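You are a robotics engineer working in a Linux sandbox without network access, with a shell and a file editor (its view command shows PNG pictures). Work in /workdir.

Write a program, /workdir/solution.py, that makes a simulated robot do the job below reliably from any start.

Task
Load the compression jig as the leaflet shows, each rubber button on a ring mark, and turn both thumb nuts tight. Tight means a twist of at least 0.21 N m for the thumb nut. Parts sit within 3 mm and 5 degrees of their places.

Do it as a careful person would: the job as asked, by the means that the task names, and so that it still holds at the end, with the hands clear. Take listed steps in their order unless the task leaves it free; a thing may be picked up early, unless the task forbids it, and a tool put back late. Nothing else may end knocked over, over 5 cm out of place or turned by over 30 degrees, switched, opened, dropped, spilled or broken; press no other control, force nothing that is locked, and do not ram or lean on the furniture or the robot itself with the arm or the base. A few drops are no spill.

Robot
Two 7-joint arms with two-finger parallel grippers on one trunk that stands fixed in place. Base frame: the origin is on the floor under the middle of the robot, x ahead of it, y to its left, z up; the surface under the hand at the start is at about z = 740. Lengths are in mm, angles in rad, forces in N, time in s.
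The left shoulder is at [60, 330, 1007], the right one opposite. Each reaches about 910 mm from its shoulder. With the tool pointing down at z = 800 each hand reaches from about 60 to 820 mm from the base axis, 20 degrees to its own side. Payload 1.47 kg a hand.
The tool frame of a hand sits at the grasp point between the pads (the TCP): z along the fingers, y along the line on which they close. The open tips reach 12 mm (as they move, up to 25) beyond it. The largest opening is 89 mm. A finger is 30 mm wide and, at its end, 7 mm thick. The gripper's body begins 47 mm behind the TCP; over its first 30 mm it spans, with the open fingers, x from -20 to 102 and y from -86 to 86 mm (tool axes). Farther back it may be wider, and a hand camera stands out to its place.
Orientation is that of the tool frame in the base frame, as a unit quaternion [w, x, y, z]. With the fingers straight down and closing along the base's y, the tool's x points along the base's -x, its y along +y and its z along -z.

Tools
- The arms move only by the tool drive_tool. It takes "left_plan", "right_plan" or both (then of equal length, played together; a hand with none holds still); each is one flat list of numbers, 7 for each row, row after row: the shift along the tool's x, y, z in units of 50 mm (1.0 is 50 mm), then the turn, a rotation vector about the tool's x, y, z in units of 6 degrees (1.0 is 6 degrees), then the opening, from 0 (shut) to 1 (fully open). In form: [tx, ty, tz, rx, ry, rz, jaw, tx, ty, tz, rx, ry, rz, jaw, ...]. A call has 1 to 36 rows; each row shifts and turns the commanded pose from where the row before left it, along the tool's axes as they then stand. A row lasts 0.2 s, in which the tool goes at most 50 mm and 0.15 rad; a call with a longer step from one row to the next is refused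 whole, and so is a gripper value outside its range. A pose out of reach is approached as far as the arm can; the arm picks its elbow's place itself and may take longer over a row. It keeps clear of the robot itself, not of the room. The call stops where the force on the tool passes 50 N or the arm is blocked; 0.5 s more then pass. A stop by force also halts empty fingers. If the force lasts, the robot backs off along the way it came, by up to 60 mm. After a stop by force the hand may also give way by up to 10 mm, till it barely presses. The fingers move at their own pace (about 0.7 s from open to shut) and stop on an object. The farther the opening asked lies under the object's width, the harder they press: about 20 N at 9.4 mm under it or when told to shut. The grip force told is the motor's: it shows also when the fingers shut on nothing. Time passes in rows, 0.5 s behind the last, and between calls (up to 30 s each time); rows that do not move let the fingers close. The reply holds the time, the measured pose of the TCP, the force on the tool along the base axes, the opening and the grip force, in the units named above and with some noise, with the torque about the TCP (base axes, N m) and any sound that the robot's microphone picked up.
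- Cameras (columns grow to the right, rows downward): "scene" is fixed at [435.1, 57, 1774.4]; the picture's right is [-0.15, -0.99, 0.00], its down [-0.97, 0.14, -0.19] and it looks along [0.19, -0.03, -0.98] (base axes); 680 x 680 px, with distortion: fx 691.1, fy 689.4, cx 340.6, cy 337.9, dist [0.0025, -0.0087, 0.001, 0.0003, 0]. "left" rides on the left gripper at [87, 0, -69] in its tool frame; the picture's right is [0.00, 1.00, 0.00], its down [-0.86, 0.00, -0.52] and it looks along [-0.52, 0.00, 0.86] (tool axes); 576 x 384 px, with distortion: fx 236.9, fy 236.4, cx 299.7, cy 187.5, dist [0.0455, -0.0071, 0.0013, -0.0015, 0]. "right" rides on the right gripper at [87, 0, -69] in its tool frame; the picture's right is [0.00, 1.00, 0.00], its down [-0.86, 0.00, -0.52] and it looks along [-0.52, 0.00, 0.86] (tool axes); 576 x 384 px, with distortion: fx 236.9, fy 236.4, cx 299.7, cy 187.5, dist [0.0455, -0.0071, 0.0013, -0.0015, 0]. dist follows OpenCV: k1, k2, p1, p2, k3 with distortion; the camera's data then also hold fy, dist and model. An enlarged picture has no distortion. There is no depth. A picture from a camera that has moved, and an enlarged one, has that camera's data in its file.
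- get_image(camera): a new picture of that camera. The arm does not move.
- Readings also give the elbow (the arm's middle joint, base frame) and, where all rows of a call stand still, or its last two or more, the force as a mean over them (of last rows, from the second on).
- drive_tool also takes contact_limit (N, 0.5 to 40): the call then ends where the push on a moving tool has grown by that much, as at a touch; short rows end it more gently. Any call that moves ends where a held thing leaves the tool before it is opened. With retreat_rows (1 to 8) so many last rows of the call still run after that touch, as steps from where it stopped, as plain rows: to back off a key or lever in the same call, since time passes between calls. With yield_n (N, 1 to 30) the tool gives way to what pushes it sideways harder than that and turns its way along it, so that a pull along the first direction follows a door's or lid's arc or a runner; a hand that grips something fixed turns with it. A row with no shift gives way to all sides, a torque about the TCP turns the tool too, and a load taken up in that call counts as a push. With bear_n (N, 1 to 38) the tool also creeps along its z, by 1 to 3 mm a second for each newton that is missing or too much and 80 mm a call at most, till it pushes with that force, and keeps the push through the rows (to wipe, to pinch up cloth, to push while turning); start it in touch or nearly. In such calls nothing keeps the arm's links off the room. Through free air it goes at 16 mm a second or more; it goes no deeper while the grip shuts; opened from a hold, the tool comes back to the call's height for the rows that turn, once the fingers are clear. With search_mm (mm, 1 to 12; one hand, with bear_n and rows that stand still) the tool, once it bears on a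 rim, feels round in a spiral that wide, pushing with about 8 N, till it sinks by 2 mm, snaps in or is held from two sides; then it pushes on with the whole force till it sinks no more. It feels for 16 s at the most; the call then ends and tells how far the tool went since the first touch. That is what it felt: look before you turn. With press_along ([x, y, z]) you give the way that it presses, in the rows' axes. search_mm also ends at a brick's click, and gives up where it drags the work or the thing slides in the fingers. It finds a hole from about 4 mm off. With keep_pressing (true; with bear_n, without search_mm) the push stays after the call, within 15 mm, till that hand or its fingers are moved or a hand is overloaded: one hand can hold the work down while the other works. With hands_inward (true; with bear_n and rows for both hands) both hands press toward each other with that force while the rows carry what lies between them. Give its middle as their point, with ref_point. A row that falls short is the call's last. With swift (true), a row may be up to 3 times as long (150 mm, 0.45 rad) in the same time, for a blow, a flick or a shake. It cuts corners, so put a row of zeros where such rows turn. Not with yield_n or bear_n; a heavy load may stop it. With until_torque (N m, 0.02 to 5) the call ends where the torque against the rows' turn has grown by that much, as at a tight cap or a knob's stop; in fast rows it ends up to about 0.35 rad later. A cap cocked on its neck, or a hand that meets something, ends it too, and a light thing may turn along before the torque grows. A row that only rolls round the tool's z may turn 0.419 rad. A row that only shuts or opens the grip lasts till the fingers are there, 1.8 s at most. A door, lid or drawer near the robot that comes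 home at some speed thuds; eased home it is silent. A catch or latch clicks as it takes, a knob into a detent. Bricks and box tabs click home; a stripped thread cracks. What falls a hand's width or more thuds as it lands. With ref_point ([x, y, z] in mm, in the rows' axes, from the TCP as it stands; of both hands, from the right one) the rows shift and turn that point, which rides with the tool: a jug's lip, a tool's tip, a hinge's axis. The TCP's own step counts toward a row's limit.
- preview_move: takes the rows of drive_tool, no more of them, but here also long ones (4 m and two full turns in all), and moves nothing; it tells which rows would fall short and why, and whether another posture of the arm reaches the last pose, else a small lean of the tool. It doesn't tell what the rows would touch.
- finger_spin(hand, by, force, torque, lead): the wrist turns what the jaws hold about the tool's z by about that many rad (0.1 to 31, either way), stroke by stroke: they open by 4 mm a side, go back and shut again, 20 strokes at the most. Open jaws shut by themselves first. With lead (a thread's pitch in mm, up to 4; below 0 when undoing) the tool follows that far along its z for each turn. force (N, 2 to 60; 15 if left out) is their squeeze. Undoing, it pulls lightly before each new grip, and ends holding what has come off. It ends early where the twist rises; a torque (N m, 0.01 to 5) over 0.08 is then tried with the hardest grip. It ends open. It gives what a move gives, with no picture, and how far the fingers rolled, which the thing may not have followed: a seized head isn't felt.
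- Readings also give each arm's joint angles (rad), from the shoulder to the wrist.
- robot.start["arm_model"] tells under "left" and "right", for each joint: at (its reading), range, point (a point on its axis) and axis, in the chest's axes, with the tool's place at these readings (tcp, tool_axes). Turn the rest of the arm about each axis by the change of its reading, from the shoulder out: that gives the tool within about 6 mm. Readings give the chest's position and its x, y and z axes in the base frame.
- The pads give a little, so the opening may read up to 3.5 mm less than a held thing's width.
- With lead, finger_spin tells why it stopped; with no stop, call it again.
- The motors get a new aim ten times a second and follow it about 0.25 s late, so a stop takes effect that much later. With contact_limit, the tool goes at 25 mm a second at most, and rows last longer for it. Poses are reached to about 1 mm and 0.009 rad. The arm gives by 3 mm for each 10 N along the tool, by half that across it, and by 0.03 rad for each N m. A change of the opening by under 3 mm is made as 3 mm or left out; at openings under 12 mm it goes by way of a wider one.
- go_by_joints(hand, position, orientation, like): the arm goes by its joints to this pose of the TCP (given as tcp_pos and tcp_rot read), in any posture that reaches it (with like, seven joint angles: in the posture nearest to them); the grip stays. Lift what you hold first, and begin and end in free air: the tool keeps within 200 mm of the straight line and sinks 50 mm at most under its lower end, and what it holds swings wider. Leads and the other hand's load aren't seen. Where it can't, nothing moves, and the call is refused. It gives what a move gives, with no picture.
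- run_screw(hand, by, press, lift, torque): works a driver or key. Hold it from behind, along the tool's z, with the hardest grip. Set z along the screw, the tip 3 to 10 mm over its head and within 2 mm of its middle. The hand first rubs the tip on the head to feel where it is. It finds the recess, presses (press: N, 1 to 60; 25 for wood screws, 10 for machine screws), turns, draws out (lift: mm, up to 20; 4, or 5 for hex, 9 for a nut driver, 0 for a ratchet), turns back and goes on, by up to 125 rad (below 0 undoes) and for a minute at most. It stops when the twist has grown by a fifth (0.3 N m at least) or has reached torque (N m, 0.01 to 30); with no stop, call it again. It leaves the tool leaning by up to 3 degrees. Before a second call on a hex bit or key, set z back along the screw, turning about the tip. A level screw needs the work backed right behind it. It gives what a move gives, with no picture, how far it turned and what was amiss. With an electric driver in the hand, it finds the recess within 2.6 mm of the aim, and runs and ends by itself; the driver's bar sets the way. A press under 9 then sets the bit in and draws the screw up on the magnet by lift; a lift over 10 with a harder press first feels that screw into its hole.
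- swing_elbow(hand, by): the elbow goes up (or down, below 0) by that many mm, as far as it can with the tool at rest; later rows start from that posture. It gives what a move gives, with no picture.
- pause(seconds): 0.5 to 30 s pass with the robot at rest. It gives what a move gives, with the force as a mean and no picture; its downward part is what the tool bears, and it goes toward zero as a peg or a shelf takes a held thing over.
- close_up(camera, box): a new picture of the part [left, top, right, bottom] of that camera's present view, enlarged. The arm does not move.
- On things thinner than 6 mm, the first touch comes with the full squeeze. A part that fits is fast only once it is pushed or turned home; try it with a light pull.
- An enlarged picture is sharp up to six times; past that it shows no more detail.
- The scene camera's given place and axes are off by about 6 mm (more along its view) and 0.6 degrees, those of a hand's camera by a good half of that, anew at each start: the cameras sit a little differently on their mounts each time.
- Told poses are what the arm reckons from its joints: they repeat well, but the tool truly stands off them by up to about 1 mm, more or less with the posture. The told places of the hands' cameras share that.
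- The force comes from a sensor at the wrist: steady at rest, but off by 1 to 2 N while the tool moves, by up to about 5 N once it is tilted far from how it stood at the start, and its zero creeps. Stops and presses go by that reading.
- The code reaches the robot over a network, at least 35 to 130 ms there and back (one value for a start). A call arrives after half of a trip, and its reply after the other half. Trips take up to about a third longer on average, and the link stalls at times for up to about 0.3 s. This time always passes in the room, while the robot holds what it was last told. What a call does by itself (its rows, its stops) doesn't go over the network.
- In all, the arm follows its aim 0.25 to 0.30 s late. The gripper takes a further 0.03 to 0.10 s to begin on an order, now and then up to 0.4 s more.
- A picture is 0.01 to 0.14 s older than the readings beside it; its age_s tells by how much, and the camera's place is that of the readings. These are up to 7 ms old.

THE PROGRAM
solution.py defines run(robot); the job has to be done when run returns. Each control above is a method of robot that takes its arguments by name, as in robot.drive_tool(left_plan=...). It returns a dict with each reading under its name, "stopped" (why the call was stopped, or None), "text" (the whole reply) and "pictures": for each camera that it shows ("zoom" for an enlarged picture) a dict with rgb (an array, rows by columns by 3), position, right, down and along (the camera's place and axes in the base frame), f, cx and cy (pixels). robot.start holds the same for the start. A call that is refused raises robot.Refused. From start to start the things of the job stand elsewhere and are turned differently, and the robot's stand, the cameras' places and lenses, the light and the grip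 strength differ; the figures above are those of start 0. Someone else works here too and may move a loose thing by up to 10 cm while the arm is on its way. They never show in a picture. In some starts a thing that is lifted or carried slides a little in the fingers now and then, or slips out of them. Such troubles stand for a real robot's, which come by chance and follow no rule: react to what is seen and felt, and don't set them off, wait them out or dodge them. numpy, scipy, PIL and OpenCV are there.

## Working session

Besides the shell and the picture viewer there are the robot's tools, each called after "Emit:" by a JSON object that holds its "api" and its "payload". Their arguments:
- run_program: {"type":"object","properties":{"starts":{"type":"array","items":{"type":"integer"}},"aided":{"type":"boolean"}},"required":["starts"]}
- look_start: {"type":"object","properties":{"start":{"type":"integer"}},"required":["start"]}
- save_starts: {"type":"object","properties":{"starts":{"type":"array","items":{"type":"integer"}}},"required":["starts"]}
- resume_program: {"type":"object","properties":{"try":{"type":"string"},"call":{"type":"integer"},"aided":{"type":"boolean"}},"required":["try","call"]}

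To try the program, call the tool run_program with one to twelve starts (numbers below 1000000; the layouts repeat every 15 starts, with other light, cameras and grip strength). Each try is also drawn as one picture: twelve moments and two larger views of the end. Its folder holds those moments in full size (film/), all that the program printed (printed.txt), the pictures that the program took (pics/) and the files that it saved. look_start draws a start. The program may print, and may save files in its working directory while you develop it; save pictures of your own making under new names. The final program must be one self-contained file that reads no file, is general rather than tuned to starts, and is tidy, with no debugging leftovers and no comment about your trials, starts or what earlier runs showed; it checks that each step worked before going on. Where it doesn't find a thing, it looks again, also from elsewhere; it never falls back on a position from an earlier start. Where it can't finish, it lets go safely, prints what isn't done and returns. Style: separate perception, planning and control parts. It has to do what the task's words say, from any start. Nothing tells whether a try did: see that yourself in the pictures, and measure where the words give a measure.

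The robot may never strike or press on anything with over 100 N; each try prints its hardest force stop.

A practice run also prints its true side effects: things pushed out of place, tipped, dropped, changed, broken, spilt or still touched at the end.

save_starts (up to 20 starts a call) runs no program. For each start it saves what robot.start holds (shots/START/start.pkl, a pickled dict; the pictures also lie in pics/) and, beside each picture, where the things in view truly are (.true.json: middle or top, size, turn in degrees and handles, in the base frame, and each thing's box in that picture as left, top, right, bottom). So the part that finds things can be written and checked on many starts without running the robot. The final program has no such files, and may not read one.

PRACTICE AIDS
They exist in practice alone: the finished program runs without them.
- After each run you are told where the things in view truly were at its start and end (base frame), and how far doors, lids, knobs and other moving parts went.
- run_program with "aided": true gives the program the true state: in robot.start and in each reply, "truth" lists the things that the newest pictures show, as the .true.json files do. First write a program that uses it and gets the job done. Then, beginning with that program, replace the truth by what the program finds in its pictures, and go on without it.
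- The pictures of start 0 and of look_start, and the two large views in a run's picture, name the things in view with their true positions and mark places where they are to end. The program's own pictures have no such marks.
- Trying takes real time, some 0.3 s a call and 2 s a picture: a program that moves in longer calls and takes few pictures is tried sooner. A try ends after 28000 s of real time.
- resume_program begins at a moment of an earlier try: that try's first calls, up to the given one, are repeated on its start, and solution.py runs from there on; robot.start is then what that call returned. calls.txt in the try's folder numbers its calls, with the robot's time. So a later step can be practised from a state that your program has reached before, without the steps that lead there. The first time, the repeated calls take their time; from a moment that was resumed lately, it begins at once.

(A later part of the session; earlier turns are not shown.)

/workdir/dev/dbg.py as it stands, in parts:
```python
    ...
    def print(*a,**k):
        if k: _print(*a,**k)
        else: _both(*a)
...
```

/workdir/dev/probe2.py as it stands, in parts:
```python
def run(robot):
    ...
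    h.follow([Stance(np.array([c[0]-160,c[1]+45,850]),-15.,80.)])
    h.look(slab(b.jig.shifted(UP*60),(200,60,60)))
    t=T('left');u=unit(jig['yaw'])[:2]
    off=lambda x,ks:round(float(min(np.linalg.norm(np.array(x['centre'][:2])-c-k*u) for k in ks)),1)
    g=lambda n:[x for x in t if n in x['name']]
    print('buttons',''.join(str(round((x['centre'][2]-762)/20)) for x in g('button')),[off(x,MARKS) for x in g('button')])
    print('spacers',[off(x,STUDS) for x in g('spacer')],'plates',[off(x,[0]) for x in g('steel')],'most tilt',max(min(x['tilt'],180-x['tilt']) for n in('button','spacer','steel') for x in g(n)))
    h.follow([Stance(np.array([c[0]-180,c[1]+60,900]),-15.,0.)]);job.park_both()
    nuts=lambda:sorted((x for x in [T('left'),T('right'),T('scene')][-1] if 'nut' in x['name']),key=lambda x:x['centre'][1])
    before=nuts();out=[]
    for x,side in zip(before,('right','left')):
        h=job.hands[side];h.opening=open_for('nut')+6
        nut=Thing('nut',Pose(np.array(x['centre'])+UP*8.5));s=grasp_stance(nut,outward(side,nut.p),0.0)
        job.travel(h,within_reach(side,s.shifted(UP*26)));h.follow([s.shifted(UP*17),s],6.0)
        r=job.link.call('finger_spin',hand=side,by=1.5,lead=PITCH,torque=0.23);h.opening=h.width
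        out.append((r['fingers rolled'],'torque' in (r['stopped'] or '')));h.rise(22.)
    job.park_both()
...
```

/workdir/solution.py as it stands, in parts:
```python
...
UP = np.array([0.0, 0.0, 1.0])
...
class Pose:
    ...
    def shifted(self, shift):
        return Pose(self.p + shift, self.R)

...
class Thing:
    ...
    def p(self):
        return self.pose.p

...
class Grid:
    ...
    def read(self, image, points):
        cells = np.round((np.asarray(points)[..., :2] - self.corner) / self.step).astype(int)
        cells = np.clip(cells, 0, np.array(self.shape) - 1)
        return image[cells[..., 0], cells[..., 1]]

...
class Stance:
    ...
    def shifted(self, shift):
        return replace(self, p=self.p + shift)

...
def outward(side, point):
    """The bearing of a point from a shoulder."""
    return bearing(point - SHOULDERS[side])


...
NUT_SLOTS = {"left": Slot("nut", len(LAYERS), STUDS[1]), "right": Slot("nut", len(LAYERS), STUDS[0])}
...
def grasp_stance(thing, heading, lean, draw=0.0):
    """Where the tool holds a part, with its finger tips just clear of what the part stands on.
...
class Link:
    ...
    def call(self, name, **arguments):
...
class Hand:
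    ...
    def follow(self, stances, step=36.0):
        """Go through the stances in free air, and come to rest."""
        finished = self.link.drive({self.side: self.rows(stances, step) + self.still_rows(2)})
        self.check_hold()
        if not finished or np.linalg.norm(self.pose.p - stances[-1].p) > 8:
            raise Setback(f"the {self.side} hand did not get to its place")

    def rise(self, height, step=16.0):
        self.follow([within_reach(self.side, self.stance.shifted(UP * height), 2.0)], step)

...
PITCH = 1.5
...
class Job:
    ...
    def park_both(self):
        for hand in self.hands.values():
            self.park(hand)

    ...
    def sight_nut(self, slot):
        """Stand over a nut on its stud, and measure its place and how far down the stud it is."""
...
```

```bash
cd /workdir; sed -n 1,30p src/f_job.py; sed -n 425,480p src/f_job.py; sed -n 620,720p src/f_job.py; cat dev/probe.py
```

```text
# ---------------------------------------------------------------------------
# The job
# ---------------------------------------------------------------------------

WORK_AREA = Grid((700.0, -45.0), (235.0, 430.0))
LOOKOUTS = [np.array([x, y, TABLE]) for x in (570.0, 780.0) for y in (-40.0, -310.0, 230.0)]
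HOVER = 58.0                            # above a grip, for the last look at a part
SNUG, SEATED = 1.8, 2.4                 # how far off its mark a button may stay: at first, and once it was set anew
PITCH = 1.5
TWIST = 0.3                             # N m, with a margin over what counts as tight
LEAPFROG = 0.35                         # how far one nut may get ahead of the other
LONGEST_SPIN = 17.0                     # rad in one call
PATIENCE = 14                           # setbacks in a row without progress
TROUBLES = (Setback, ValueError, cv2.error)     # the last two arise where nothing can be fitted to a picture


class Job:
    def __init__(self, robot):
        self.link = Link(robot)
        self.hands = {side: Hand(self.link, side) for side in SHOULDERS}
        eye = View(self.link.lenses["scene"]).camera.p
        self.parking = {side: parking(side, eye, WORK_AREA) for side in SHOULDERS}
        self.bench = Bench()
        self.scene_mount = np.zeros(6)
        self.ready = False              # the jig is found and the cameras are squared
        self.origin = None              # where the part in the hand was taken from
        self.setbacks = 0

    @property
    def variation(self):
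        hand = self.take(move)
        if hand.held.blank:
            hand, move = self.turn_over(hand, move.goal)
        ways = {"spacer": self.thread_on, "plate": self.thread_on, "nut": self.start_nut}
        ways.get(slot.kind, self.seat_button)(hand, slot, move.put.heading)
        bench.filled.add(slot)
        self.withdraw(hand)

    def spin(self, slot, angle):
        """Turn the nut between the jaws; tells how far it went and whether it is tight."""
        hand = self.hands[slot.side]
        reply = self.link.call("finger_spin", hand=hand.side, by=float(angle), lead=PITCH, torque=TWIST)
        hand.opening = hand.width
        rolled = float(reply["fingers rolled"])
        self.bench.gaps[slot] -= PITCH * rolled / (2 * np.pi)
        return rolled, "torque" in (reply["stopped"] or "")

    def sight_nut(self, slot):
        """Stand over a nut on its stud, and measure its place and how far down the stud it is."""
        hand, bench, nut = self.hands[slot.side], self.bench, self.bench.seat(slot)
        hand.opening = open_for("nut") + 6
        stance = grasp_stance(nut, outward(hand.side, nut.p), 0.0)
        above = within_reach(hand.side, stance.shifted(UP * 26 - 6 * unit(stance.heading)))
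        if apart(hand.pose.p, nut.p) < 12:
            hand.follow([above], 12.0)
        else:
            self.travel(hand, above)
        view = hand.look(column(nut.p, 25, nut.floor, nut.p[2] + 4))
        pose, score = locate_round_part(view, "nut", nut.pose, 9, (4, 4, 4, 0, 0, 0))
        if score < 0.4:
            raise Setback("the nut does not show on its stud")
        depth = stud_depth(view, pose)      # unlike a height, this reads alike in both hands' cameras
        if depth is None and pose.p[2] < bench.stud_end(slot.along)[2] + 6:
            raise Setback("the stud does not show in the nut")
        bench.gaps[slot] += (pose.p[2] if depth is None else bench.stud_end(slot.along)[2] + depth) - nut.p[2]
        return Thing("nut", pose)

    def turn_nut(self, slot, nut, angle):
        hand = self.hands[slot.side]
        stance = grasp_stance(nut, outward(hand.side, nut.p), 0.0)
        hand.follow([stance.shifted(UP * 17), stance], 6.0)
        outcome = self.spin(slot, angle)
        hand.rise(22.0)
        return outcome

    # Parts that have tumbled, or lie in a tight place

    def dislodge(self, thing, part=None):
        """Tip a part over or bring it into the open. Either way, it has to be looked for afresh."""
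        part = part or self.examine(self.hands["left" if thing.p[1] > 0 else "right"], thing)
        if not (part.on_edge and self.topple(thing, part) or self.pluck(thing, part)):
            self.bench.doubted[thing] = None
            raise Setback(f"no finger can get at the {part.kind} part")
        raise Setback(f"the {part.kind} part lay awkwardly and has been moved")

    def topple(self, thing, part):
            if bench.filled >= set(slots):
                break
        else:
            raise Setback(f"the {LAYERS[level]} layer does not come right")
        self.fill_all([Slot("plate", level)])
        if not plate_shows(self.sight_jig(self.hands["left"]), bench.deck(level + 1)):
            bench.filled.remove(Slot("plate", level))
            raise Setback("the plate does not lie on its buttons")

    def fit_nut(self, slot):
        """Put a nut on its stud and run it down to the top plate."""
        self.fill_all([slot])
        for _ in range(5):
            nut = self.sight_nut(slot)
            gap = self.bench.gaps[slot]
            if gap < 1.2 or self.turn_nut(slot, nut, min(2 * np.pi * (gap - 0.6) / PITCH, LONGEST_SPIN))[1]:
                return
        raise Setback("the nut does not run down its stud")

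    def tighten(self):
        """Turn the higher nut just past the other, so that the plates stay level, until neither gives any more."""
        gaps, tight = self.bench.gaps, set()
        for _ in range(40):
            slot = max(set(NUT_SLOTS.values()) - tight, key=gaps.get)
            nut = self.sight_nut(slot)
            travel = gaps[slot] - min(gaps.values()) + LEAPFROG
            rolled, firm = self.turn_nut(slot, nut, 2 * np.pi * min(travel / PITCH, 1.0))
            tight = tight if rolled < 0.6 else set()
            tight |= {slot} if firm else set()
            if len(tight) == len(NUT_SLOTS):
                return
        raise Setback("the nuts do not get tight")

    def proceed(self):
        """Do whatever is still to be done."""
        bench = self.bench
        if not self.ready:
            self.find_jig()
        if bench.level == 0:
            self.fill_all(spacer_slots(0))
        while bench.level < len(LAYERS):
            self.draw_near()
            self.load_layer(bench.level)
        for slot in NUT_SLOTS.values():
            self.fit_nut(slot)
        self.tighten()
        self.park_both()

    # Keeping on

    def free_hands(self):
        for hand in self.hands.values():
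            holds = hand.held and hand.grips(width_of(hand.held.kind))
            if holds and (not self.bench.on_jig(hand.load) or self.pull_off(hand)):
                hand.rise(16.0)
                self.set_down(hand, self.origin, self.origin.pose.yaw)
            elif hand.opening == 0:
                hand.held = None
                hand.set_opening(min(max(hand.width + 2 * JAW_PLAY, 20.0), WIDE_OPEN))
        self.park_both()

    def recover(self):
        """Free the hands and look at everything afresh."""
        self.free_hands()
        if self.ready:
            self.inspect(self.hands["right" if self.setbacks % 2 else "left"])
            self.survey()

    def work(self):
        """Tells whether the job got done."""
        most_filled = stalled = 0
        while stalled < PATIENCE:
            try:
                if self.setbacks:
                    self.recover()
                self.proceed()
                return True
            except TROUBLES as setback:
                print("Setback:", setback)
                self.setbacks += 1
                stalled = 1 if len(self.bench.filled) > most_filled else stalled + 1
                most_filled = max(most_filled, len(self.bench.filled))
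        return False

    def give_up(self):
        """Leave things safely, and say what is not done."""
        for _ in range(3):
            with suppress(*TROUBLES):
                self.free_hands()
                break
        missing = [f"{self.bench.wanting(kind)} {kind}" for kind in KIT if self.bench.wanting(kind)]
        print("Not done: the nuts are not tight; parts not in the jig:", ", ".join(missing) or "none")


def run(robot):
    job = Job(robot)
    if not job.work():
        job.give_up()

def run(robot):
    class R:
        def __init__(s,r):
            s.r=r;P={k:r.get_image(camera=k)['pictures'][k] for k in('left','right','scene')}
            s.start=dict(r.pause(seconds=0.5));s.start['pictures']=P
        def __getattr__(s,k): return getattr(s.r,k)
    job=Job(R(robot))
    for h in job.hands.values():
        h.opening=h.width
        if h.pose.p[2]<880: h.rise(50)
    job.bench.jig=Pose.level([720,-1,756.],90)
    job.park_both()
    h=job.hands['left'];h.opening=WIDE_OPEN
    job.move_to(h,Stance(np.array([540.,60,900]),-15.,0.))
    h.follow([Stance(np.array([560.,45,850]),-15.,80.)])
    h.look(slab(job.bench.jig.shifted(UP*60),(200,60,60)))
    seen={}
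    for c in ('left',):
        for x in robot.get_image(camera=c).get('truth') or []:
            if any(k in x['name'] for k in ('button','steel plate','nut')):
                seen[(x['name'],tuple(x['centre']))]=x
    for (n,c),x in sorted(seen.items(), key=lambda kv:(kv[0][1][2],kv[0][1][1])):
        print(n[:12],c,x['yaw'],x['tilt'],x['foot_top_z'])
```

```bash
cd /workdir; sed -n 170,235p src/d_plan.py; sed -n 1,80p src/a_head.py; ls runs/058_start20010; tail -30 runs/058_start20010/calls.txt
```

```text
def spacer_slots(level):
    return [Slot("spacer", level, stud) for stud in STUDS]


def button_slots(level):
    return [Slot(LAYERS[level], level, mark) for mark in MARKS]


NUT_SLOTS = {"left": Slot("nut", len(LAYERS), STUDS[1]), "right": Slot("nut", len(LAYERS), STUDS[0])}


class Bench:
    """What is known of the bench: the jig, what is in it, and what lies about."""

    def __init__(self):
        self.jig = None                 # the base's top; its x axis runs from the right stud to the left
        self.filled = set()
        self.gaps = {}                  # between a nut and the top plate, by its slot
        self.loose = []
        self.hints = []                 # of parts on the jig's top layer
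        self.survey = None
        self.foreign = np.zeros((0, 3))
        self.ground = False             # the survey's cells where the bench is bare, but for round parts
        self.mishaps = []               # (place, heading) of grips that failed
        self.doubted = {}               # things that were not borne out, with what was there instead, if anything

    @property
    def level(self):
        return sum(slot.kind == "plate" for slot in self.filled)

    def deck(self, level):
        return self.jig.shifted(UP * level * LAYER_HEIGHT)

    def seat(self, slot):
        """A part as it sits in its slot."""
        height = LAYER_HEIGHT if slot.kind == "plate" else height_of(slot.kind) + self.gaps.get(slot, 0.0)
        return Thing(slot.kind, Pose(self.deck(slot.level).along(slot.along, height), self.jig.R))

    def stud_end(self, along):
        return self.jig.along(along, STUD_LENGTH)

    def on_jig(self, thing):
        return outside_slab(self.jig, BASE_SIZE, thing.p) < 5

    def lying(self, kind):
        return [thing for thing in self.loose if thing.kind == kind]

    def strays(self):
        """The loose parts that lie on top of the jig."""
        return [thing for thing in self.loose if self.on_jig(thing) and thing.floor > TABLE + 5]

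    def wanting(self, kind):
        """How many parts of a kind are not in the jig yet."""
        return KIT[kind] - sum(slot.kind == kind for slot in self.filled)

    def points(self, without=None):
        """Points on all that a hand has to keep clear of."""
        parts = [self.foreign] + [thing_points(thing) for thing in self.loose if thing is not without]
        if self.jig is not None:
            parts.append(slab(self.jig, BASE_SIZE))
            parts += [column(end, STUD_RADIUS, self.jig.p[2], end[2]) for end in map(self.stud_end, STUDS)]
            parts += [thing_points(self.seat(slot)) for slot in self.filled]
        return np.concatenate(parts)

    def amended(self, thing):
        """A thing as closer looks have shown it, or None."""
"""Load the compression jig as its leaflet shows and tighten both thumb nuts.

The file has four parts: perception (pictures to poses), planning (poses to
postures and paths), control (postures to robot calls) and the job itself.
Lengths are in mm and forces in N; headings and leans are in degrees.
"""
from contextlib import suppress
from copy import copy
from dataclasses import dataclass, field, replace
from itertools import combinations, product

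import cv2
import numpy as np
from scipy import ndimage
from scipy.optimize import least_squares
from scipy.spatial.transform import Rotation

# ---------------------------------------------------------------------------
# The kit and the robot
# ---------------------------------------------------------------------------

LAYERS = ("black", "red", "green")      # the leaflet's order, from the base up
TABLE = 740.0
UP = np.array([0.0, 0.0, 1.0])


@dataclass(frozen=True)
class Shape:
    """Size of a round part; face and bore are the radii of its flat top."""
    radius: float
    height: float
    face: float
    bore: float = 0.0


BUTTON = Shape(14.5, 12.5, 14.3)
SHAPES = {"black": BUTTON, "red": BUTTON, "green": BUTTON,
          "spacer": Shape(12.0, 9.4, 11.4, 6.2),
          "nut": Shape(15.0, 17.0, 14.2, 5.25)}
KNURL, COLLAR_RADIUS = 10.5, 8.9        # the height of a nut's knurl; under it is the collar
KIT = {"black": 3, "red": 3, "green": 3, "spacer": 6, "nut": 2, "plate": 3}

BASE_SIZE = (200.0, 76.0, 16.0)
PLATE_SIZE = (180.0, 46.0, 8.0)
LAYER_HEIGHT = BUTTON.height + PLATE_SIZE[2]
RACK_HEIGHT = 14.0
MARK_RADIUS = 16.2
MARKS = (-38.0, 0.0, 38.0)              # along the base or a plate
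STUDS = (-72.0, 72.0)
STUD_RADIUS, STUD_FACE = 5.0, 3.96      # radii of a stud and of its flat end
STUD_LENGTH = 73.5                      # above the base's top
PLATE_BORE, BLANK_BORE = 6.0, 5.3       # radii of a plate's holes, on its marked side and on the other
SLIDE = 8.0                             # how far a part may slide down in the jaws unnoticed


def height_of(kind):
    return PLATE_SIZE[2] if kind == "plate" else SHAPES[kind].height


def width_of(kind):
    return PLATE_SIZE[1] if kind == "plate" else 2 * SHAPES[kind].radius


def drums_of(kind):
    """A round part as cylinders: each one's radius, and how deep its two ends lie under the top."""
    shape = SHAPES[kind]
    if kind == "nut":
        return [(shape.radius, 0.0, KNURL), (COLLAR_RADIUS, KNURL, shape.height)]
    return [(shape.radius, 0.0, shape.height)]


def tip_length(opening):
    """How far the fingers reach beyond the TCP; they swing on links."""
    return 25.1 - 56.0 + np.sqrt(56.0 ** 2 - ((opening - 17.0) / 2) ** 2)


def unit(degrees):
    """Level unit vector with this bearing."""
    angle = np.radians(degrees)
    return np.array([np.cos(angle), np.sin(angle), 0.0])
calls.txt
film
film.png
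pics
printed.txt
solution.py
554 1197.1 s pause
555 1197.2 s close_up
556 1199.2 s drive_tool
557 1207.7 s finger_spin
558 1209.0 s drive_tool
559 1215.7 s drive_tool
560 1219.9 s drive_tool
561 1221.0 s swing_elbow
562 1222.1 s pause
563 1222.2 s close_up
564 1224.2 s drive_tool
565 1234.2 s finger_spin
566 1235.6 s drive_tool
567 1240.0 s drive_tool
568 1244.2 s drive_tool
569 1245.3 s swing_elbow
570 1246.4 s pause
571 1246.5 s close_up
572 1248.6 s drive_tool
573 1261.4 s finger_spin
574 1262.8 s drive_tool
575 1267.0 s drive_tool
576 1271.2 s drive_tool
577 1272.4 s swing_elbow
578 1273.5 s pause
579 1273.5 s close_up
580 1275.6 s drive_tool
581 1287.3 s finger_spin
582 1288.8 s drive_tool
583 1293.0 s drive_tool
```

```bash
cd /workdir; python - <<'E'
s=open('dev/probe2.py').read()
i=s.index("    nuts=lambda")
s=s[:i]+'''    out=[]
    for side,slot in NUT_SLOTS.items():
        h=job.hands[side];nut=job.sight_nut(slot)
        N=lambda:[(x['centre'],x['yaw']) for x in T(side) if 'nut' in x['name'] and np.linalg.norm(np.array(x['centre'][:2])-nut.p[:2])<20]
        before=N();s=grasp_stance(nut,outward(side,nut.p),0.0)
        h.follow([s.shifted(UP*17),s],6.0)
        r=job.link.call('finger_spin',hand=side,by=1.5,lead=PITCH,torque=0.23);h.opening=h.width
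        h.rise(22.)
        print(side,'nut: rolled',r['fingers rolled'],'stop:',r['stopped'],'gap',round(b.gaps[slot],1),before,N())
    job.park_both()
'''
open('dev/probe3.py','w').write(s)
E
cat src/*.py dev/probe3.py > solution.py; python -c "import ast;ast.parse(open('solution.py').read())"
```

```text
(no output)
```

Emit:
{"api": "resume_program", "payload": {"try": "058_start20010", "call": 583, "aided": true}}

```text
start 20010: the program ran to its end; ended at 1362 s after 31 calls; force stops 0; side effects: none; picture: runs/060_start20010/film.png
truly, at the start (base frame, mm): jig base middle [758.0, -15.0, 785.0], turned -90.0 degrees; rubber button middle [619.0, -177.0, 746.0], turned -78.0 degrees; rubber button middle [570.0, -150.0, 746.0], turned -88.0 degrees; rubber button middle [862.0, -235.0, 746.0], turned -67.0 degrees; spacer ring middle [534.0, 43.0, 745.0], turned -93.0 degrees; spacer ring middle [620.0, 90.0, 745.0], turned -91.0 degrees; steel plate middle [581.0, 238.0, 758.0], turned -95.0 degrees; rubber button middle [704.0, -238.0, 746.0], turned -66.0 degrees; rubber button middle [750.0, -325.0, 746.0], turned -79.0 degrees; rubber button middle [755.0, -161.0, 746.0], turned -61.0 degrees; spacer ring middle [529.0, -21.0, 745.0], turned -92.0 degrees; spacer ring middle [583.0, 11.0, 745.0], turned -108.0 degrees; steel plate middle [660.0, 230.0, 758.0], turned -95.0 degrees; rubber button middle [526.0, -200.0, 746.0], turned -74.0 degrees; rubber button middle [701.0, -185.0, 746.0], turned -96.0 degrees; rubber button middle [771.0, -277.0, 746.0], turned -91.0 degrees
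truly, at the end (base frame, mm): jig base middle [719.0, -3.0, 785.0], turned -90.0 degrees; steel plate middle [720.0, -3.0, 812.0], turned -90.0 degrees; spacer ring middle [719.0, -74.0, 801.0], turned -101.0 degrees; spacer ring middle [719.0, -74.0, 781.0], turned -119.0 degrees; steel plate middle [720.0, -3.0, 792.0], turned -90.0 degrees; spacer ring middle [719.0, -74.0, 761.0], turned -80.0 degrees; steel plate middle [720.0, -3.0, 772.0], turned 90.0 degrees; thumb nut middle [719.0, -75.0, 825.0], turned 174.0 degrees; thumb nut middle [720.0, 69.0, 825.0], turned -64.0 degrees; locking pin middle [600.0, -460.0, 748.0], turned -90.0 degrees; locking pin middle [600.0, -515.0, 748.0], turned -90.0 degrees; support anvil middle [713.0, -478.0, 771.0], turned -90.0 degrees; loading beam middle [588.0, -720.0, 755.0], turned -90.0 degrees; plate rest middle [663.0, 230.0, 747.0], turned -95.0 degrees
buttons 000111222 [1.0, 1.0, 1.4, 1.0, 1.0, 1.0, 1.0, 1.0, 1.0]
spacers [1.0, 1.0, 1.0, 1.0] plates [1.0, 1.0] most tilt 0
left nut: rolled 0.017 stop: the twist at the wrist rose to the torque asked for gap -2.5 [([720.0, 69.0, 825.0], -68.0)] [([720.0, 69.0, 825.0], -64.0)]
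right nut: rolled 0.401 stop: the twist at the wrist rose to the torque asked for gap -2.3 [([719.0, -75.0, 825.0], 176.0)] [([719.0, -75.0, 825.0], 174.0)]
```

Emit:
{"api": "resume_program", "payload": {"try": "058_start31021", "call": 672, "aided": true}}

```text
start 31021: the program ran to its end; ended at 1593 s after 31 calls; force stops 0; side effects: none; picture: runs/061_start31021/film.png
truly, at the start (base frame, mm): jig base middle [758.0, -15.0, 785.0], turned -90.0 degrees; rubber button middle [619.0, -185.0, 746.0], turned -105.0 degrees; rubber button middle [707.0, -241.0, 746.0], turned -100.0 degrees; rubber button middle [804.0, -339.0, 746.0], turned -90.0 degrees; spacer ring middle [516.0, 39.0, 745.0], turned -90.0 degrees; spacer ring middle [668.0, 65.0, 745.0], turned -75.0 degrees; steel plate middle [593.0, 207.0, 758.0], turned -84.0 degrees; rubber button middle [594.0, -238.0, 746.0], turned -97.0 degrees; rubber button middle [714.0, -300.0, 746.0], turned -79.0 degrees; rubber button middle [768.0, -172.0, 746.0], turned -101.0 degrees; spacer ring middle [675.0, -116.0, 745.0], turned -116.0 degrees; spacer ring middle [647.0, 7.0, 745.0], turned -105.0 degrees; steel plate middle [673.0, 215.0, 758.0], turned -84.0 degrees; rubber button middle [530.0, -226.0, 746.0], turned -88.0 degrees; rubber button middle [566.0, -55.0, 746.0], turned -91.0 degrees; rubber button middle [784.0, -223.0, 746.0], turned -79.0 degrees
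truly, at the end (base frame, mm): jig base middle [720.0, -1.0, 785.0], turned -90.0 degrees; steel plate middle [720.0, -2.0, 812.0], turned -90.0 degrees; steel plate middle [720.0, -2.0, 772.0], turned -90.0 degrees; steel plate middle [720.0, -1.0, 792.0], turned -90.0 degrees; thumb nut middle [720.0, -73.0, 824.0], turned -136.0 degrees; thumb nut middle [720.0, 71.0, 825.0], turned -71.0 degrees; locking pin middle [600.0, -460.0, 748.0], turned -90.0 degrees; locking pin middle [600.0, -515.0, 748.0], turned -90.0 degrees; support anvil middle [713.0, -478.0, 771.0], turned -90.0 degrees; loading beam middle [588.0, -720.0, 755.0], turned -90.0 degrees; support anvil middle [713.0, -542.0, 771.0], turned -90.0 degrees; plate rest middle [673.0, 215.0, 747.0], turned -84.0 degrees
buttons 000111222 [0.0, 1.0, 2.2, 2.2, 1.4, 1.4, 1.4, 1.4, 1.4]
spacers [0.0, 1.4, 0.0, 1.0] plates [1.0, 1.0] most tilt 0
left nut: rolled 0.122 stop: the twist at the wrist rose to the torque asked for gap -2.1 [([720.0, 71.0, 825.0], -76.0)] [([720.0, 71.0, 825.0], -71.0)]
right nut: rolled 0.157 stop: the twist at the wrist rose to the torque asked for gap -2.2 [([720.0, -73.0, 825.0], -132.0)] [([720.0, -73.0, 824.0], -136.0)]
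```

Emit:
{"api": "resume_program", "payload": {"try": "058_start42032", "call": 610, "aided": true}}

```text
start 42032: the program ran to its end; ended at 1454 s after 31 calls; force stops 0; side effects: none; picture: runs/062_start42032/film.png
truly, at the start (base frame, mm): jig base middle [758.0, -15.0, 785.0], turned -90.0 degrees; rubber button middle [583.0, -69.0, 746.0], turned -63.0 degrees; rubber button middle [820.0, -284.0, 746.0], turned -75.0 degrees; rubber button middle [781.0, -336.0, 746.0], turned -68.0 degrees; spacer ring middle [682.0, 78.0, 745.0], turned -72.0 degrees; spacer ring middle [688.0, -34.0, 745.0], turned -80.0 degrees; steel plate middle [569.0, 245.0, 758.0], turned -98.0 degrees; rubber button middle [634.0, -215.0, 746.0], turned -96.0 degrees; rubber button middle [570.0, -225.0, 746.0], turned -109.0 degrees; rubber button middle [678.0, -111.0, 746.0], turned -91.0 degrees; spacer ring middle [598.0, 97.0, 745.0], turned -97.0 degrees; spacer ring middle [636.0, 36.0, 745.0], turned -102.0 degrees; steel plate middle [648.0, 233.0, 758.0], turned -98.0 degrees; rubber button middle [711.0, -363.0, 746.0], turned -96.0 degrees; rubber button middle [752.0, -188.0, 746.0], turned -54.0 degrees; rubber button middle [744.0, -268.0, 746.0], turned -83.0 degrees
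truly, at the end (base frame, mm): jig base middle [720.0, -1.0, 785.0], turned -90.0 degrees; steel plate middle [720.0, -1.0, 812.0], turned -90.0 degrees; steel plate middle [720.0, -2.0, 792.0], turned -90.0 degrees; steel plate middle [720.0, 0.0, 772.0], turned -90.0 degrees; thumb nut middle [719.0, -73.0, 825.0], turned -176.0 degrees; thumb nut middle [720.0, 71.0, 825.0], turned -36.0 degrees; locking pin middle [600.0, -460.0, 748.0], turned -90.0 degrees; locking pin middle [600.0, -515.0, 748.0], turned -90.0 degrees; support anvil middle [713.0, -478.0, 771.0], turned -90.0 degrees; plate rest middle [648.0, 233.0, 747.0], turned -98.0 degrees; loading beam middle [588.0, -720.0, 755.0], turned -90.0 degrees
buttons 000111222 [1.0, 0.0, 0.0, 0.0, 0.0, 0.0, 0.0, 1.0, 1.0]
spacers [0.0, 0.0, 0.0, 0.0] plates [0.0, 1.0] most tilt 0
left nut: rolled 0.017 stop: the twist at the wrist rose to the torque asked for gap -2.1 [([720.0, 71.0, 825.0], -36.0)] [([720.0, 71.0, 825.0], -36.0)]
right nut: rolled 0.192 stop: the twist at the wrist rose to the torque asked for gap -2.2 [([719.0, -73.0, 825.0], -174.0)] [([719.0, -73.0, 825.0], -176.0)]
```

Emit:
{"api": "resume_program", "payload": {"try": "058_start53043", "call": 573, "aided": true}}

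```text
start 53043: the program ran to its end; ended at 1402 s after 31 calls; force stops 0; side effects: none; picture: runs/063_start53043/film.png
truly, at the start (base frame, mm): jig base middle [758.0, -15.0, 785.0], turned -90.0 degrees; rubber button middle [534.0, -107.0, 746.0], turned -76.0 degrees; rubber button middle [675.0, -242.0, 746.0], turned -65.0 degrees; rubber button middle [878.0, -248.0, 746.0], turned -86.0 degrees; spacer ring middle [678.0, 82.0, 745.0], turned -101.0 degrees; spacer ring middle [681.0, 16.0, 745.0], turned -86.0 degrees; steel plate middle [583.0, 249.0, 758.0], turned -99.0 degrees; rubber button middle [543.0, -233.0, 746.0], turned -92.0 degrees; rubber button middle [692.0, -326.0, 746.0], turned -88.0 degrees; rubber button middle [834.0, -196.0, 746.0], turned -76.0 degrees; spacer ring middle [589.0, 59.0, 745.0], turned -113.0 degrees; spacer ring middle [636.0, 14.0, 745.0], turned -112.0 degrees; steel plate middle [662.0, 237.0, 758.0], turned -99.0 degrees; rubber button middle [624.0, -340.0, 746.0], turned -110.0 degrees; rubber button middle [732.0, -146.0, 746.0], turned -94.0 degrees; rubber button middle [774.0, -257.0, 746.0], turned -95.0 degrees
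truly, at the end (base frame, mm): jig base middle [720.0, -1.0, 785.0], turned -90.0 degrees; steel plate middle [720.0, -1.0, 813.0], turned 90.0 degrees; steel plate middle [719.0, -2.0, 792.0], turned 90.0 degrees; steel plate middle [720.0, -1.0, 772.0], turned 90.0 degrees; thumb nut middle [720.0, 71.0, 825.0], turned 36.0 degrees; thumb nut middle [720.0, -73.0, 825.0], turned 12.0 degrees; locking pin middle [600.0, -460.0, 748.0], turned -90.0 degrees; locking pin middle [600.0, -515.0, 748.0], turned -90.0 degrees; support anvil middle [713.0, -478.0, 771.0], turned -90.0 degrees; loading beam middle [588.0, -720.0, 755.0], turned -90.0 degrees; plate rest middle [662.0, 237.0, 747.0], turned -99.0 degrees
buttons 000111222 [1.4, 0.0, 1.0, 0.0, 0.0, 1.0, 1.4, 1.0, 1.0]
spacers [1.0, 1.0, 1.0, 1.0] plates [0.0, 1.4] most tilt 0
left nut: rolled 0.175 stop: the twist at the wrist rose to the torque asked for gap -1.6 [([720.0, 71.0, 825.0], 37.0)] [([720.0, 71.0, 825.0], 35.0)]
right nut: rolled 0.017 stop: the twist at the wrist rose to the torque asked for gap -1.6 [([720.0, -73.0, 825.0], 14.0)] [([720.0, -73.0, 825.0], 12.0)]
```

Emit:
{"api": "resume_program", "payload": {"try": "058_start64054", "call": 571, "aided": true}}

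```text
start 64054: the program ran to its end; ended at 1346 s after 31 calls; force stops 0; side effects: none; picture: runs/064_start64054/film.png
truly, at the start (base frame, mm): jig base middle [758.0, -15.0, 785.0], turned -90.0 degrees; rubber button middle [592.0, -194.0, 746.0], turned -93.0 degrees; rubber button middle [665.0, -241.0, 746.0], turned -90.0 degrees; rubber button middle [794.0, -347.0, 746.0], turned -121.0 degrees; spacer ring middle [674.0, 47.0, 745.0], turned -84.0 degrees; spacer ring middle [592.0, 64.0, 745.0], turned -87.0 degrees; steel plate middle [600.0, 223.0, 758.0], turned -82.0 degrees; rubber button middle [641.0, -188.0, 746.0], turned -103.0 degrees; rubber button middle [563.0, -269.0, 746.0], turned -125.0 degrees; rubber button middle [769.0, -184.0, 746.0], turned -80.0 degrees; spacer ring middle [540.0, 13.0, 745.0], turned -80.0 degrees; spacer ring middle [635.0, -1.0, 745.0], turned -88.0 degrees; steel plate middle [679.0, 233.0, 758.0], turned -82.0 degrees; rubber button middle [717.0, -368.0, 746.0], turned -109.0 degrees; rubber button middle [700.0, -170.0, 746.0], turned -97.0 degrees; rubber button middle [769.0, -257.0, 746.0], turned -108.0 degrees
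truly, at the end (base frame, mm): jig base middle [721.0, -1.0, 785.0], turned -90.0 degrees; steel plate middle [721.0, -2.0, 812.0], turned -90.0 degrees; spacer ring middle [721.0, -74.0, 781.0], turned -97.0 degrees; steel plate middle [721.0, -2.0, 772.0], turned -90.0 degrees; spacer ring middle [721.0, -73.0, 761.0], turned -117.0 degrees; spacer ring middle [721.0, -73.0, 801.0], turned -95.0 degrees; steel plate middle [721.0, -1.0, 792.0], turned -90.0 degrees; thumb nut middle [721.0, 71.0, 825.0], turned -68.0 degrees; thumb nut middle [721.0, -73.0, 825.0], turned -104.0 degrees; locking pin middle [600.0, -460.0, 748.0], turned -90.0 degrees; locking pin middle [600.0, -515.0, 748.0], turned -90.0 degrees; support anvil middle [713.0, -478.0, 771.0], turned -90.0 degrees; loading beam middle [588.0, -720.0, 755.0], turned -90.0 degrees; plate rest middle [679.0, 233.0, 747.0], turned -82.0 degrees
buttons 000111222 [1.4, 2.0, 1.0, 1.0, 1.4, 2.2, 1.4, 1.0, 1.4]
spacers [0.0, 0.0, 1.0, 1.0] plates [1.0, 1.0] most tilt 0
left nut: rolled 0.017 stop: the twist at the wrist rose to the torque asked for gap -2.1 [([721.0, 71.0, 825.0], -67.0)] [([721.0, 71.0, 825.0], -68.0)]
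right nut: rolled 0.017 stop: the twist at the wrist rose to the torque asked for gap -2.2 [([721.0, -73.0, 825.0], -102.0)] [([721.0, -73.0, 825.0], -104.0)]
```

Emit:
{"api": "resume_program", "payload": {"try": "058_start75065", "call": 607, "aided": true}}

```text
start 75065: the program ran to its end; ended at 1460 s after 31 calls; force stops 0; side effects: none; picture: runs/065_start75065/film.png
truly, at the start (base frame, mm): jig base middle [758.0, -15.0, 785.0], turned -90.0 degrees; rubber button middle [613.0, -183.0, 746.0], turned -61.0 degrees; rubber button middle [711.0, -255.0, 746.0], turned -86.0 degrees; rubber button middle [838.0, -216.0, 746.0], turned -99.0 degrees; spacer ring middle [524.0, -1.0, 745.0], turned -96.0 degrees; spacer ring middle [669.0, 70.0, 745.0], turned -83.0 degrees; steel plate middle [571.0, 245.0, 758.0], turned -101.0 degrees; rubber button middle [531.0, -206.0, 746.0], turned -100.0 degrees; rubber button middle [730.0, -318.0, 746.0], turned -102.0 degrees; rubber button middle [761.0, -189.0, 746.0], turned -78.0 degrees; spacer ring middle [674.0, 5.0, 745.0], turned -94.0 degrees; spacer ring middle [614.0, 3.0, 745.0], turned -79.0 degrees; steel plate middle [650.0, 230.0, 758.0], turned -101.0 degrees; rubber button middle [611.0, -332.0, 746.0], turned -54.0 degrees; rubber button middle [708.0, -178.0, 746.0], turned -82.0 degrees; rubber button middle [795.0, -273.0, 746.0], turned -120.0 degrees
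truly, at the end (base frame, mm): jig base middle [718.0, 0.0, 785.0], turned -90.0 degrees; steel plate middle [717.0, 0.0, 812.0], turned 90.0 degrees; steel plate middle [717.0, 0.0, 792.0], turned 90.0 degrees; steel plate middle [717.0, 1.0, 772.0], turned 90.0 degrees; thumb nut middle [718.0, 72.0, 825.0], turned -75.0 degrees; thumb nut middle [717.0, -72.0, 825.0], turned -126.0 degrees; locking pin middle [600.0, -460.0, 748.0], turned -90.0 degrees; locking pin middle [600.0, -515.0, 748.0], turned -90.0 degrees; support anvil middle [713.0, -478.0, 771.0], turned -90.0 degrees; plate rest middle [649.0, 230.0, 747.0], turned -101.0 degrees; loading beam middle [588.0, -720.0, 755.0], turned -90.0 degrees; support anvil middle [713.0, -542.0, 771.0], turned -90.0 degrees
buttons 000111222 [1.0, 1.4, 1.0, 2.2, 2.2, 1.0, 1.0, 2.0, 1.4]
spacers [1.4, 1.0, 1.0, 1.0] plates [1.0, 1.0] most tilt 0
left nut: rolled 0.175 stop: the twist at the wrist rose to the torque asked for gap -2.2 [([718.0, 72.0, 825.0], -71.0)] [([718.0, 72.0, 825.0], -75.0)]
right nut: rolled 0.0 stop: the twist at the wrist rose to the torque asked for gap -2.4 [([717.0, -72.0, 825.0], -122.0)] [([717.0, -72.0, 825.0], -126.0)]
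```

Emit:
{"api": "resume_program", "payload": {"try": "058_start86076", "call": 643, "aided": true}}

```text
start 86076: the program ran to its end; ended at 1419 s after 31 calls; force stops 0; side effects: none; picture: runs/066_start86076/film.png
truly, at the start (base frame, mm): jig base middle [758.0, -15.0, 785.0], turned -90.0 degrees; rubber button middle [606.0, -165.0, 746.0], turned -103.0 degrees; rubber button middle [553.0, -204.0, 746.0], turned -90.0 degrees; rubber button middle [816.0, -202.0, 746.0], turned -91.0 degrees; spacer ring middle [553.0, 113.0, 745.0], turned -65.0 degrees; spacer ring middle [674.0, -7.0, 745.0], turned -97.0 degrees; steel plate middle [623.0, 236.0, 758.0], turned -97.0 degrees; rubber button middle [639.0, -224.0, 746.0], turned -85.0 degrees; rubber button middle [703.0, -243.0, 746.0], turned -89.0 degrees; rubber button middle [755.0, -191.0, 746.0], turned -92.0 degrees; spacer ring middle [631.0, 65.0, 745.0], turned -106.0 degrees; spacer ring middle [692.0, 88.0, 745.0], turned -92.0 degrees; steel plate middle [702.0, 226.0, 758.0], turned -97.0 degrees; rubber button middle [689.0, -342.0, 746.0], turned -90.0 degrees; rubber button middle [691.0, -159.0, 746.0], turned -91.0 degrees; rubber button middle [769.0, -268.0, 746.0], turned -98.0 degrees
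truly, at the end (base frame, mm): jig base middle [720.0, -1.0, 785.0], turned -90.0 degrees; steel plate middle [721.0, -2.0, 812.0], turned -90.0 degrees; steel plate middle [721.0, -1.0, 772.0], turned -90.0 degrees; steel plate middle [721.0, -1.0, 792.0], turned -90.0 degrees; thumb nut middle [720.0, -73.0, 825.0], turned -138.0 degrees; thumb nut middle [720.0, 71.0, 825.0], turned -106.0 degrees; locking pin middle [600.0, -460.0, 748.0], turned -90.0 degrees; locking pin middle [600.0, -515.0, 748.0], turned -90.0 degrees; support anvil middle [713.0, -478.0, 771.0], turned -90.0 degrees; loading beam middle [588.0, -720.0, 755.0], turned -90.0 degrees; support anvil middle [713.0, -542.0, 771.0], turned -90.0 degrees
buttons 000111222 [1.0, 1.0, 1.0, 0.0, 1.4, 1.4, 1.0, 2.0, 2.0]
spacers [0.0, 0.0, 0.0, 0.0] plates [1.4, 1.0] most tilt 0
left nut: rolled 0.017 stop: the twist at the wrist rose to the torque asked for gap -2.5 [([720.0, 71.0, 825.0], -106.0)] [([720.0, 71.0, 825.0], -106.0)]
right nut: rolled 0.017 stop: the twist at the wrist rose to the torque asked for gap -2.2 [([720.0, -73.0, 825.0], -137.0)] [([720.0, -73.0, 825.0], -138.0)]
```

Emit:
{"api": "resume_program", "payload": {"try": "058_start97087", "call": 573, "aided": true}}

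```text
start 97087: the program ran to its end; ended at 1363 s after 31 calls; force stops 0; side effects: none; picture: runs/067_start97087/film.png
truly, at the start (base frame, mm): jig base middle [758.0, -15.0, 785.0], turned -90.0 degrees; rubber button middle [579.0, -139.0, 746.0], turned -91.0 degrees; rubber button middle [815.0, -284.0, 746.0], turned -100.0 degrees; rubber button middle [754.0, -340.0, 746.0], turned -73.0 degrees; spacer ring middle [539.0, 83.0, 745.0], turned -53.0 degrees; spacer ring middle [674.0, -28.0, 745.0], turned -101.0 degrees; steel plate middle [610.0, 229.0, 758.0], turned -89.0 degrees; rubber button middle [623.0, -217.0, 746.0], turned -69.0 degrees; rubber button middle [697.0, -247.0, 746.0], turned -117.0 degrees; rubber button middle [766.0, -179.0, 746.0], turned -93.0 degrees; spacer ring middle [585.0, 31.0, 745.0], turned -53.0 degrees; spacer ring middle [664.0, 51.0, 745.0], turned -90.0 degrees; steel plate middle [690.0, 231.0, 758.0], turned -89.0 degrees; rubber button middle [545.0, -292.0, 746.0], turned -64.0 degrees; rubber button middle [690.0, -171.0, 746.0], turned -97.0 degrees; rubber button middle [761.0, -283.0, 746.0], turned -65.0 degrees
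truly, at the end (base frame, mm): jig base middle [720.0, -1.0, 785.0], turned -90.0 degrees; steel plate middle [721.0, -2.0, 812.0], turned -89.0 degrees; steel plate middle [721.0, -2.0, 772.0], turned -89.0 degrees; steel plate middle [720.0, -2.0, 792.0], turned -89.0 degrees; thumb nut middle [721.0, -73.0, 824.0], turned -174.0 degrees; thumb nut middle [719.0, 71.0, 825.0], turned -79.0 degrees; locking pin middle [600.0, -460.0, 748.0], turned -90.0 degrees; locking pin middle [600.0, -515.0, 748.0], turned -90.0 degrees; support anvil middle [713.0, -478.0, 771.0], turned -90.0 degrees; loading beam middle [588.0, -720.0, 755.0], turned -90.0 degrees; support anvil middle [713.0, -542.0, 771.0], turned -90.0 degrees
buttons 000111222 [1.0, 1.0, 1.0, 1.0, 1.0, 1.0, 1.4, 1.4, 1.4]
spacers [0.0, 1.0, 1.0, 0.0] plates [1.4, 1.4] most tilt 0
left nut: rolled 0.367 stop: the twist at the wrist rose to the torque asked for gap -2.0 [([719.0, 71.0, 825.0], -77.0)] [([719.0, 71.0, 825.0], -79.0)]
right nut: rolled 0.017 stop: the twist at the wrist rose to the torque asked for gap -2.2 [([721.0, -73.0, 824.0], -173.0)] [([721.0, -73.0, 824.0], -174.0)]
```

Emit:
{"api": "resume_program", "payload": {"try": "058_start108098", "call": 564, "aided": true}}

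```text
start 108098: the program ran to its end; ended at 1375 s after 31 calls; force stops 0; side effects: none; picture: runs/068_start108098/film.png
truly, at the start (base frame, mm): jig base middle [758.0, -15.0, 785.0], turned -90.0 degrees; rubber button middle [575.0, -173.0, 746.0], turned -92.0 degrees; rubber button middle [705.0, -248.0, 746.0], turned -91.0 degrees; rubber button middle [741.0, -340.0, 746.0], turned -63.0 degrees; spacer ring middle [688.0, 24.0, 745.0], turned -97.0 degrees; spacer ring middle [646.0, 73.0, 745.0], turned -85.0 degrees; steel plate middle [623.0, 195.0, 758.0], turned -78.0 degrees; rubber button middle [596.0, -239.0, 746.0], turned -96.0 degrees; rubber button middle [681.0, -300.0, 746.0], turned -108.0 degrees; rubber button middle [738.0, -186.0, 746.0], turned -87.0 degrees; spacer ring middle [540.0, 77.0, 745.0], turned -119.0 degrees; spacer ring middle [593.0, 13.0, 745.0], turned -127.0 degrees; steel plate middle [701.0, 211.0, 758.0], turned -78.0 degrees; rubber button middle [596.0, -314.0, 746.0], turned -92.0 degrees; rubber button middle [805.0, -237.0, 746.0], turned -82.0 degrees; rubber button middle [755.0, -252.0, 746.0], turned -100.0 degrees
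truly, at the end (base frame, mm): jig base middle [719.0, -3.0, 785.0], turned -90.0 degrees; steel plate middle [720.0, -3.0, 792.0], turned -90.0 degrees; steel plate middle [719.0, -3.0, 772.0], turned -90.0 degrees; steel plate middle [720.0, -3.0, 812.0], turned -90.0 degrees; thumb nut middle [719.0, -75.0, 825.0], turned -171.0 degrees; thumb nut middle [720.0, 69.0, 825.0], turned -53.0 degrees; locking pin middle [600.0, -460.0, 748.0], turned -90.0 degrees; locking pin middle [600.0, -515.0, 748.0], turned -90.0 degrees; support anvil middle [713.0, -478.0, 771.0], turned -90.0 degrees; loading beam middle [588.0, -720.0, 755.0], turned -90.0 degrees; support anvil middle [713.0, -542.0, 771.0], turned -90.0 degrees
buttons 000111222 [1.4, 1.4, 1.0, 1.0, 1.4, 0.0, 1.0, 1.0, 1.4]
spacers [0.0, 0.0, 1.0, 1.0] plates [1.0, 0.0] most tilt 0
left nut: rolled 0.524 stop: the twist at the wrist rose to the torque asked for gap -2.2 [([720.0, 69.0, 825.0], -49.0)] [([720.0, 69.0, 825.0], -53.0)]
right nut: rolled 0.017 stop: the twist at the wrist rose to the torque asked for gap -2.4 [([719.0, -75.0, 825.0], -171.0)] [([719.0, -75.0, 825.0], -171.0)]
```

Emit:
{"api": "resume_program", "payload": {"try": "058_start119109", "call": 635, "aided": true}}

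```text
start 119109: the program ran to its end; ended at 1456 s after 31 calls; force stops 0; side effects: none; picture: runs/069_start119109/film.png
truly, at the start (base frame, mm): jig base middle [758.0, -15.0, 785.0], turned -90.0 degrees; rubber button middle [571.0, -190.0, 746.0], turned -86.0 degrees; rubber button middle [674.0, -238.0, 746.0], turned -97.0 degrees; rubber button middle [782.0, -330.0, 746.0], turned -109.0 degrees; spacer ring middle [680.0, -42.0, 745.0], turned -102.0 degrees; spacer ring middle [678.0, 24.0, 745.0], turned -90.0 degrees; steel plate middle [559.0, 199.0, 758.0], turned -87.0 degrees; rubber button middle [616.0, -254.0, 746.0], turned -97.0 degrees; rubber button middle [682.0, -300.0, 746.0], turned -57.0 degrees; rubber button middle [740.0, -177.0, 746.0], turned -67.0 degrees; spacer ring middle [536.0, 2.0, 745.0], turned -118.0 degrees; spacer ring middle [600.0, 62.0, 745.0], turned -66.0 degrees; steel plate middle [639.0, 204.0, 758.0], turned -87.0 degrees; rubber button middle [699.0, -360.0, 746.0], turned -111.0 degrees; rubber button middle [665.0, -189.0, 746.0], turned -105.0 degrees; rubber button middle [792.0, -178.0, 746.0], turned -107.0 degrees
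truly, at the end (base frame, mm): jig base middle [718.0, -1.0, 785.0], turned -90.0 degrees; steel plate middle [719.0, -1.0, 812.0], turned -90.0 degrees; steel plate middle [718.0, -1.0, 792.0], turned -90.0 degrees; steel plate middle [719.0, 0.0, 772.0], turned -90.0 degrees; thumb nut middle [718.0, 71.0, 825.0], turned -61.0 degrees; thumb nut middle [718.0, -73.0, 824.0], turned -172.0 degrees; locking pin middle [600.0, -460.0, 748.0], turned -90.0 degrees; locking pin middle [600.0, -515.0, 748.0], turned -90.0 degrees; support anvil middle [713.0, -478.0, 771.0], turned -90.0 degrees; loading beam middle [588.0, -720.0, 755.0], turned -90.0 degrees; plate rest middle [639.0, 204.0, 747.0], turned -87.0 degrees
buttons 000111222 [0.0, 1.4, 1.0, 1.0, 2.0, 1.0, 1.0, 0.0, 1.0]
spacers [0.0, 0.0, 1.0, 1.0] plates [1.0, 0.0] most tilt 0
left nut: rolled 0.017 stop: the twist at the wrist rose to the torque asked for gap -2.1 [([718.0, 71.0, 825.0], -60.0)] [([718.0, 71.0, 825.0], -61.0)]
right nut: rolled 0.017 stop: the twist at the wrist rose to the torque asked for gap -2.4 [([718.0, -73.0, 824.0], -173.0)] [([718.0, -73.0, 824.0], -172.0)]
```

Emit:
{"api": "resume_program", "payload": {"try": "058_start130120", "call": 597, "aided": true}}

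```text
start 130120: the program ran to its end; ended at 1443 s after 31 calls; force stops 0; side effects: none; picture: runs/070_start130120/film.png
truly, at the start (base frame, mm): jig base middle [758.0, -15.0, 785.0], turned -90.0 degrees; rubber button middle [548.0, -152.0, 746.0], turned -69.0 degrees; rubber button middle [701.0, -240.0, 746.0], turned -104.0 degrees; rubber button middle [762.0, -312.0, 746.0], turned -124.0 degrees; spacer ring middle [545.0, 67.0, 745.0], turned -97.0 degrees; spacer ring middle [674.0, 11.0, 745.0], turned -91.0 degrees; steel plate middle [603.0, 193.0, 758.0], turned -81.0 degrees; rubber button middle [563.0, -253.0, 746.0], turned -72.0 degrees; rubber button middle [704.0, -319.0, 746.0], turned -60.0 degrees; rubber button middle [815.0, -193.0, 746.0], turned -60.0 degrees; spacer ring middle [591.0, 24.0, 745.0], turned -63.0 degrees; spacer ring middle [651.0, 68.0, 745.0], turned -112.0 degrees; steel plate middle [682.0, 206.0, 758.0], turned -81.0 degrees; rubber button middle [648.0, -266.0, 746.0], turned -91.0 degrees; rubber button middle [734.0, -160.0, 746.0], turned -103.0 degrees; rubber button middle [824.0, -275.0, 746.0], turned -63.0 degrees
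truly, at the end (base frame, mm): jig base middle [720.0, -1.0, 785.0], turned -90.0 degrees; steel plate middle [721.0, -1.0, 812.0], turned -90.0 degrees; steel plate middle [721.0, -1.0, 772.0], turned -90.0 degrees; steel plate middle [721.0, -1.0, 792.0], turned -90.0 degrees; thumb nut middle [720.0, 71.0, 825.0], turned -65.0 degrees; thumb nut middle [720.0, -73.0, 825.0], turned -126.0 degrees; locking pin middle [600.0, -460.0, 748.0], turned -90.0 degrees; locking pin middle [600.0, -515.0, 748.0], turned -90.0 degrees; support anvil middle [713.0, -478.0, 771.0], turned -90.0 degrees; loading beam middle [588.0, -720.0, 755.0], turned -90.0 degrees
buttons 000111222 [1.0, 1.0, 1.0, 1.0, 0.0, 0.0, 1.4, 1.0, 1.4]
spacers [1.0, 0.0, 1.0, 1.0] plates [1.0, 1.0] most tilt 0
left nut: rolled 0.017 stop: the twist at the wrist rose to the torque asked for gap -2.1 [([720.0, 71.0, 825.0], -64.0)] [([720.0, 71.0, 825.0], -65.0)]
right nut: rolled 0.017 stop: the twist at the wrist rose to the torque asked for gap -2.4 [([720.0, -73.0, 825.0], -125.0)] [([720.0, -73.0, 825.0], -126.0)]
```

Emit:
{"api": "resume_program", "payload": {"try": "058_start141131", "call": 631, "aided": true}}

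```text
start 141131: the program ran to its end; ended at 1494 s after 31 calls; force stops 0; side effects: none; picture: runs/071_start141131/film.png
truly, at the start (base frame, mm): jig base middle [758.0, -15.0, 785.0], turned -90.0 degrees; rubber button middle [636.0, -190.0, 746.0], turned -62.0 degrees; rubber button middle [707.0, -251.0, 746.0], turned -97.0 degrees; rubber button middle [762.0, -340.0, 746.0], turned -66.0 degrees; spacer ring middle [682.0, -53.0, 745.0], turned -85.0 degrees; spacer ring middle [679.0, 68.0, 745.0], turned -111.0 degrees; steel plate middle [545.0, 191.0, 758.0], turned -90.0 degrees; rubber button middle [569.0, -216.0, 746.0], turned -101.0 degrees; rubber button middle [681.0, -353.0, 746.0], turned -111.0 degrees; rubber button middle [738.0, -166.0, 746.0], turned -104.0 degrees; spacer ring middle [552.0, 8.0, 745.0], turned -123.0 degrees; spacer ring middle [672.0, 8.0, 745.0], turned -104.0 degrees; steel plate middle [625.0, 191.0, 758.0], turned -90.0 degrees; rubber button middle [586.0, -294.0, 746.0], turned -79.0 degrees; rubber button middle [687.0, -199.0, 746.0], turned -90.0 degrees; rubber button middle [790.0, -263.0, 746.0], turned -86.0 degrees
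truly, at the end (base frame, mm): jig base middle [718.0, -6.0, 785.0], turned -90.0 degrees; spacer ring middle [718.0, -78.0, 761.0], turned -89.0 degrees; steel plate middle [718.0, -7.0, 812.0], turned -90.0 degrees; spacer ring middle [718.0, -78.0, 801.0], turned -123.0 degrees; steel plate middle [718.0, -6.0, 792.0], turned -90.0 degrees; spacer ring middle [718.0, -78.0, 781.0], turned -110.0 degrees; steel plate middle [717.0, -6.0, 772.0], turned -90.0 degrees; thumb nut middle [717.0, 66.0, 825.0], turned -74.0 degrees; thumb nut middle [718.0, -78.0, 824.0], turned -174.0 degrees; locking pin middle [600.0, -460.0, 748.0], turned -90.0 degrees; locking pin middle [600.0, -515.0, 748.0], turned -90.0 degrees; support anvil middle [713.0, -478.0, 771.0], turned -90.0 degrees; loading beam middle [588.0, -720.0, 755.0], turned -90.0 degrees; plate rest middle [629.0, 190.0, 747.0], turned -91.0 degrees
buttons 000111222 [1.4, 0.0, 0.0, 2.2, 2.2, 2.0, 1.0, 0.0, 1.0]
spacers [0.0, 1.0, 1.4, 0.0] plates [1.0, 0.0] most tilt 0
left nut: rolled 0.175 stop: the twist at the wrist rose to the torque asked for gap -2.4 [([717.0, 66.0, 825.0], -72.0)] [([717.0, 66.0, 825.0], -74.0)]
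right nut: rolled 0.017 stop: the twist at the wrist rose to the torque asked for gap -2.4 [([718.0, -78.0, 824.0], -174.0)] [([718.0, -78.0, 824.0], -174.0)]
```

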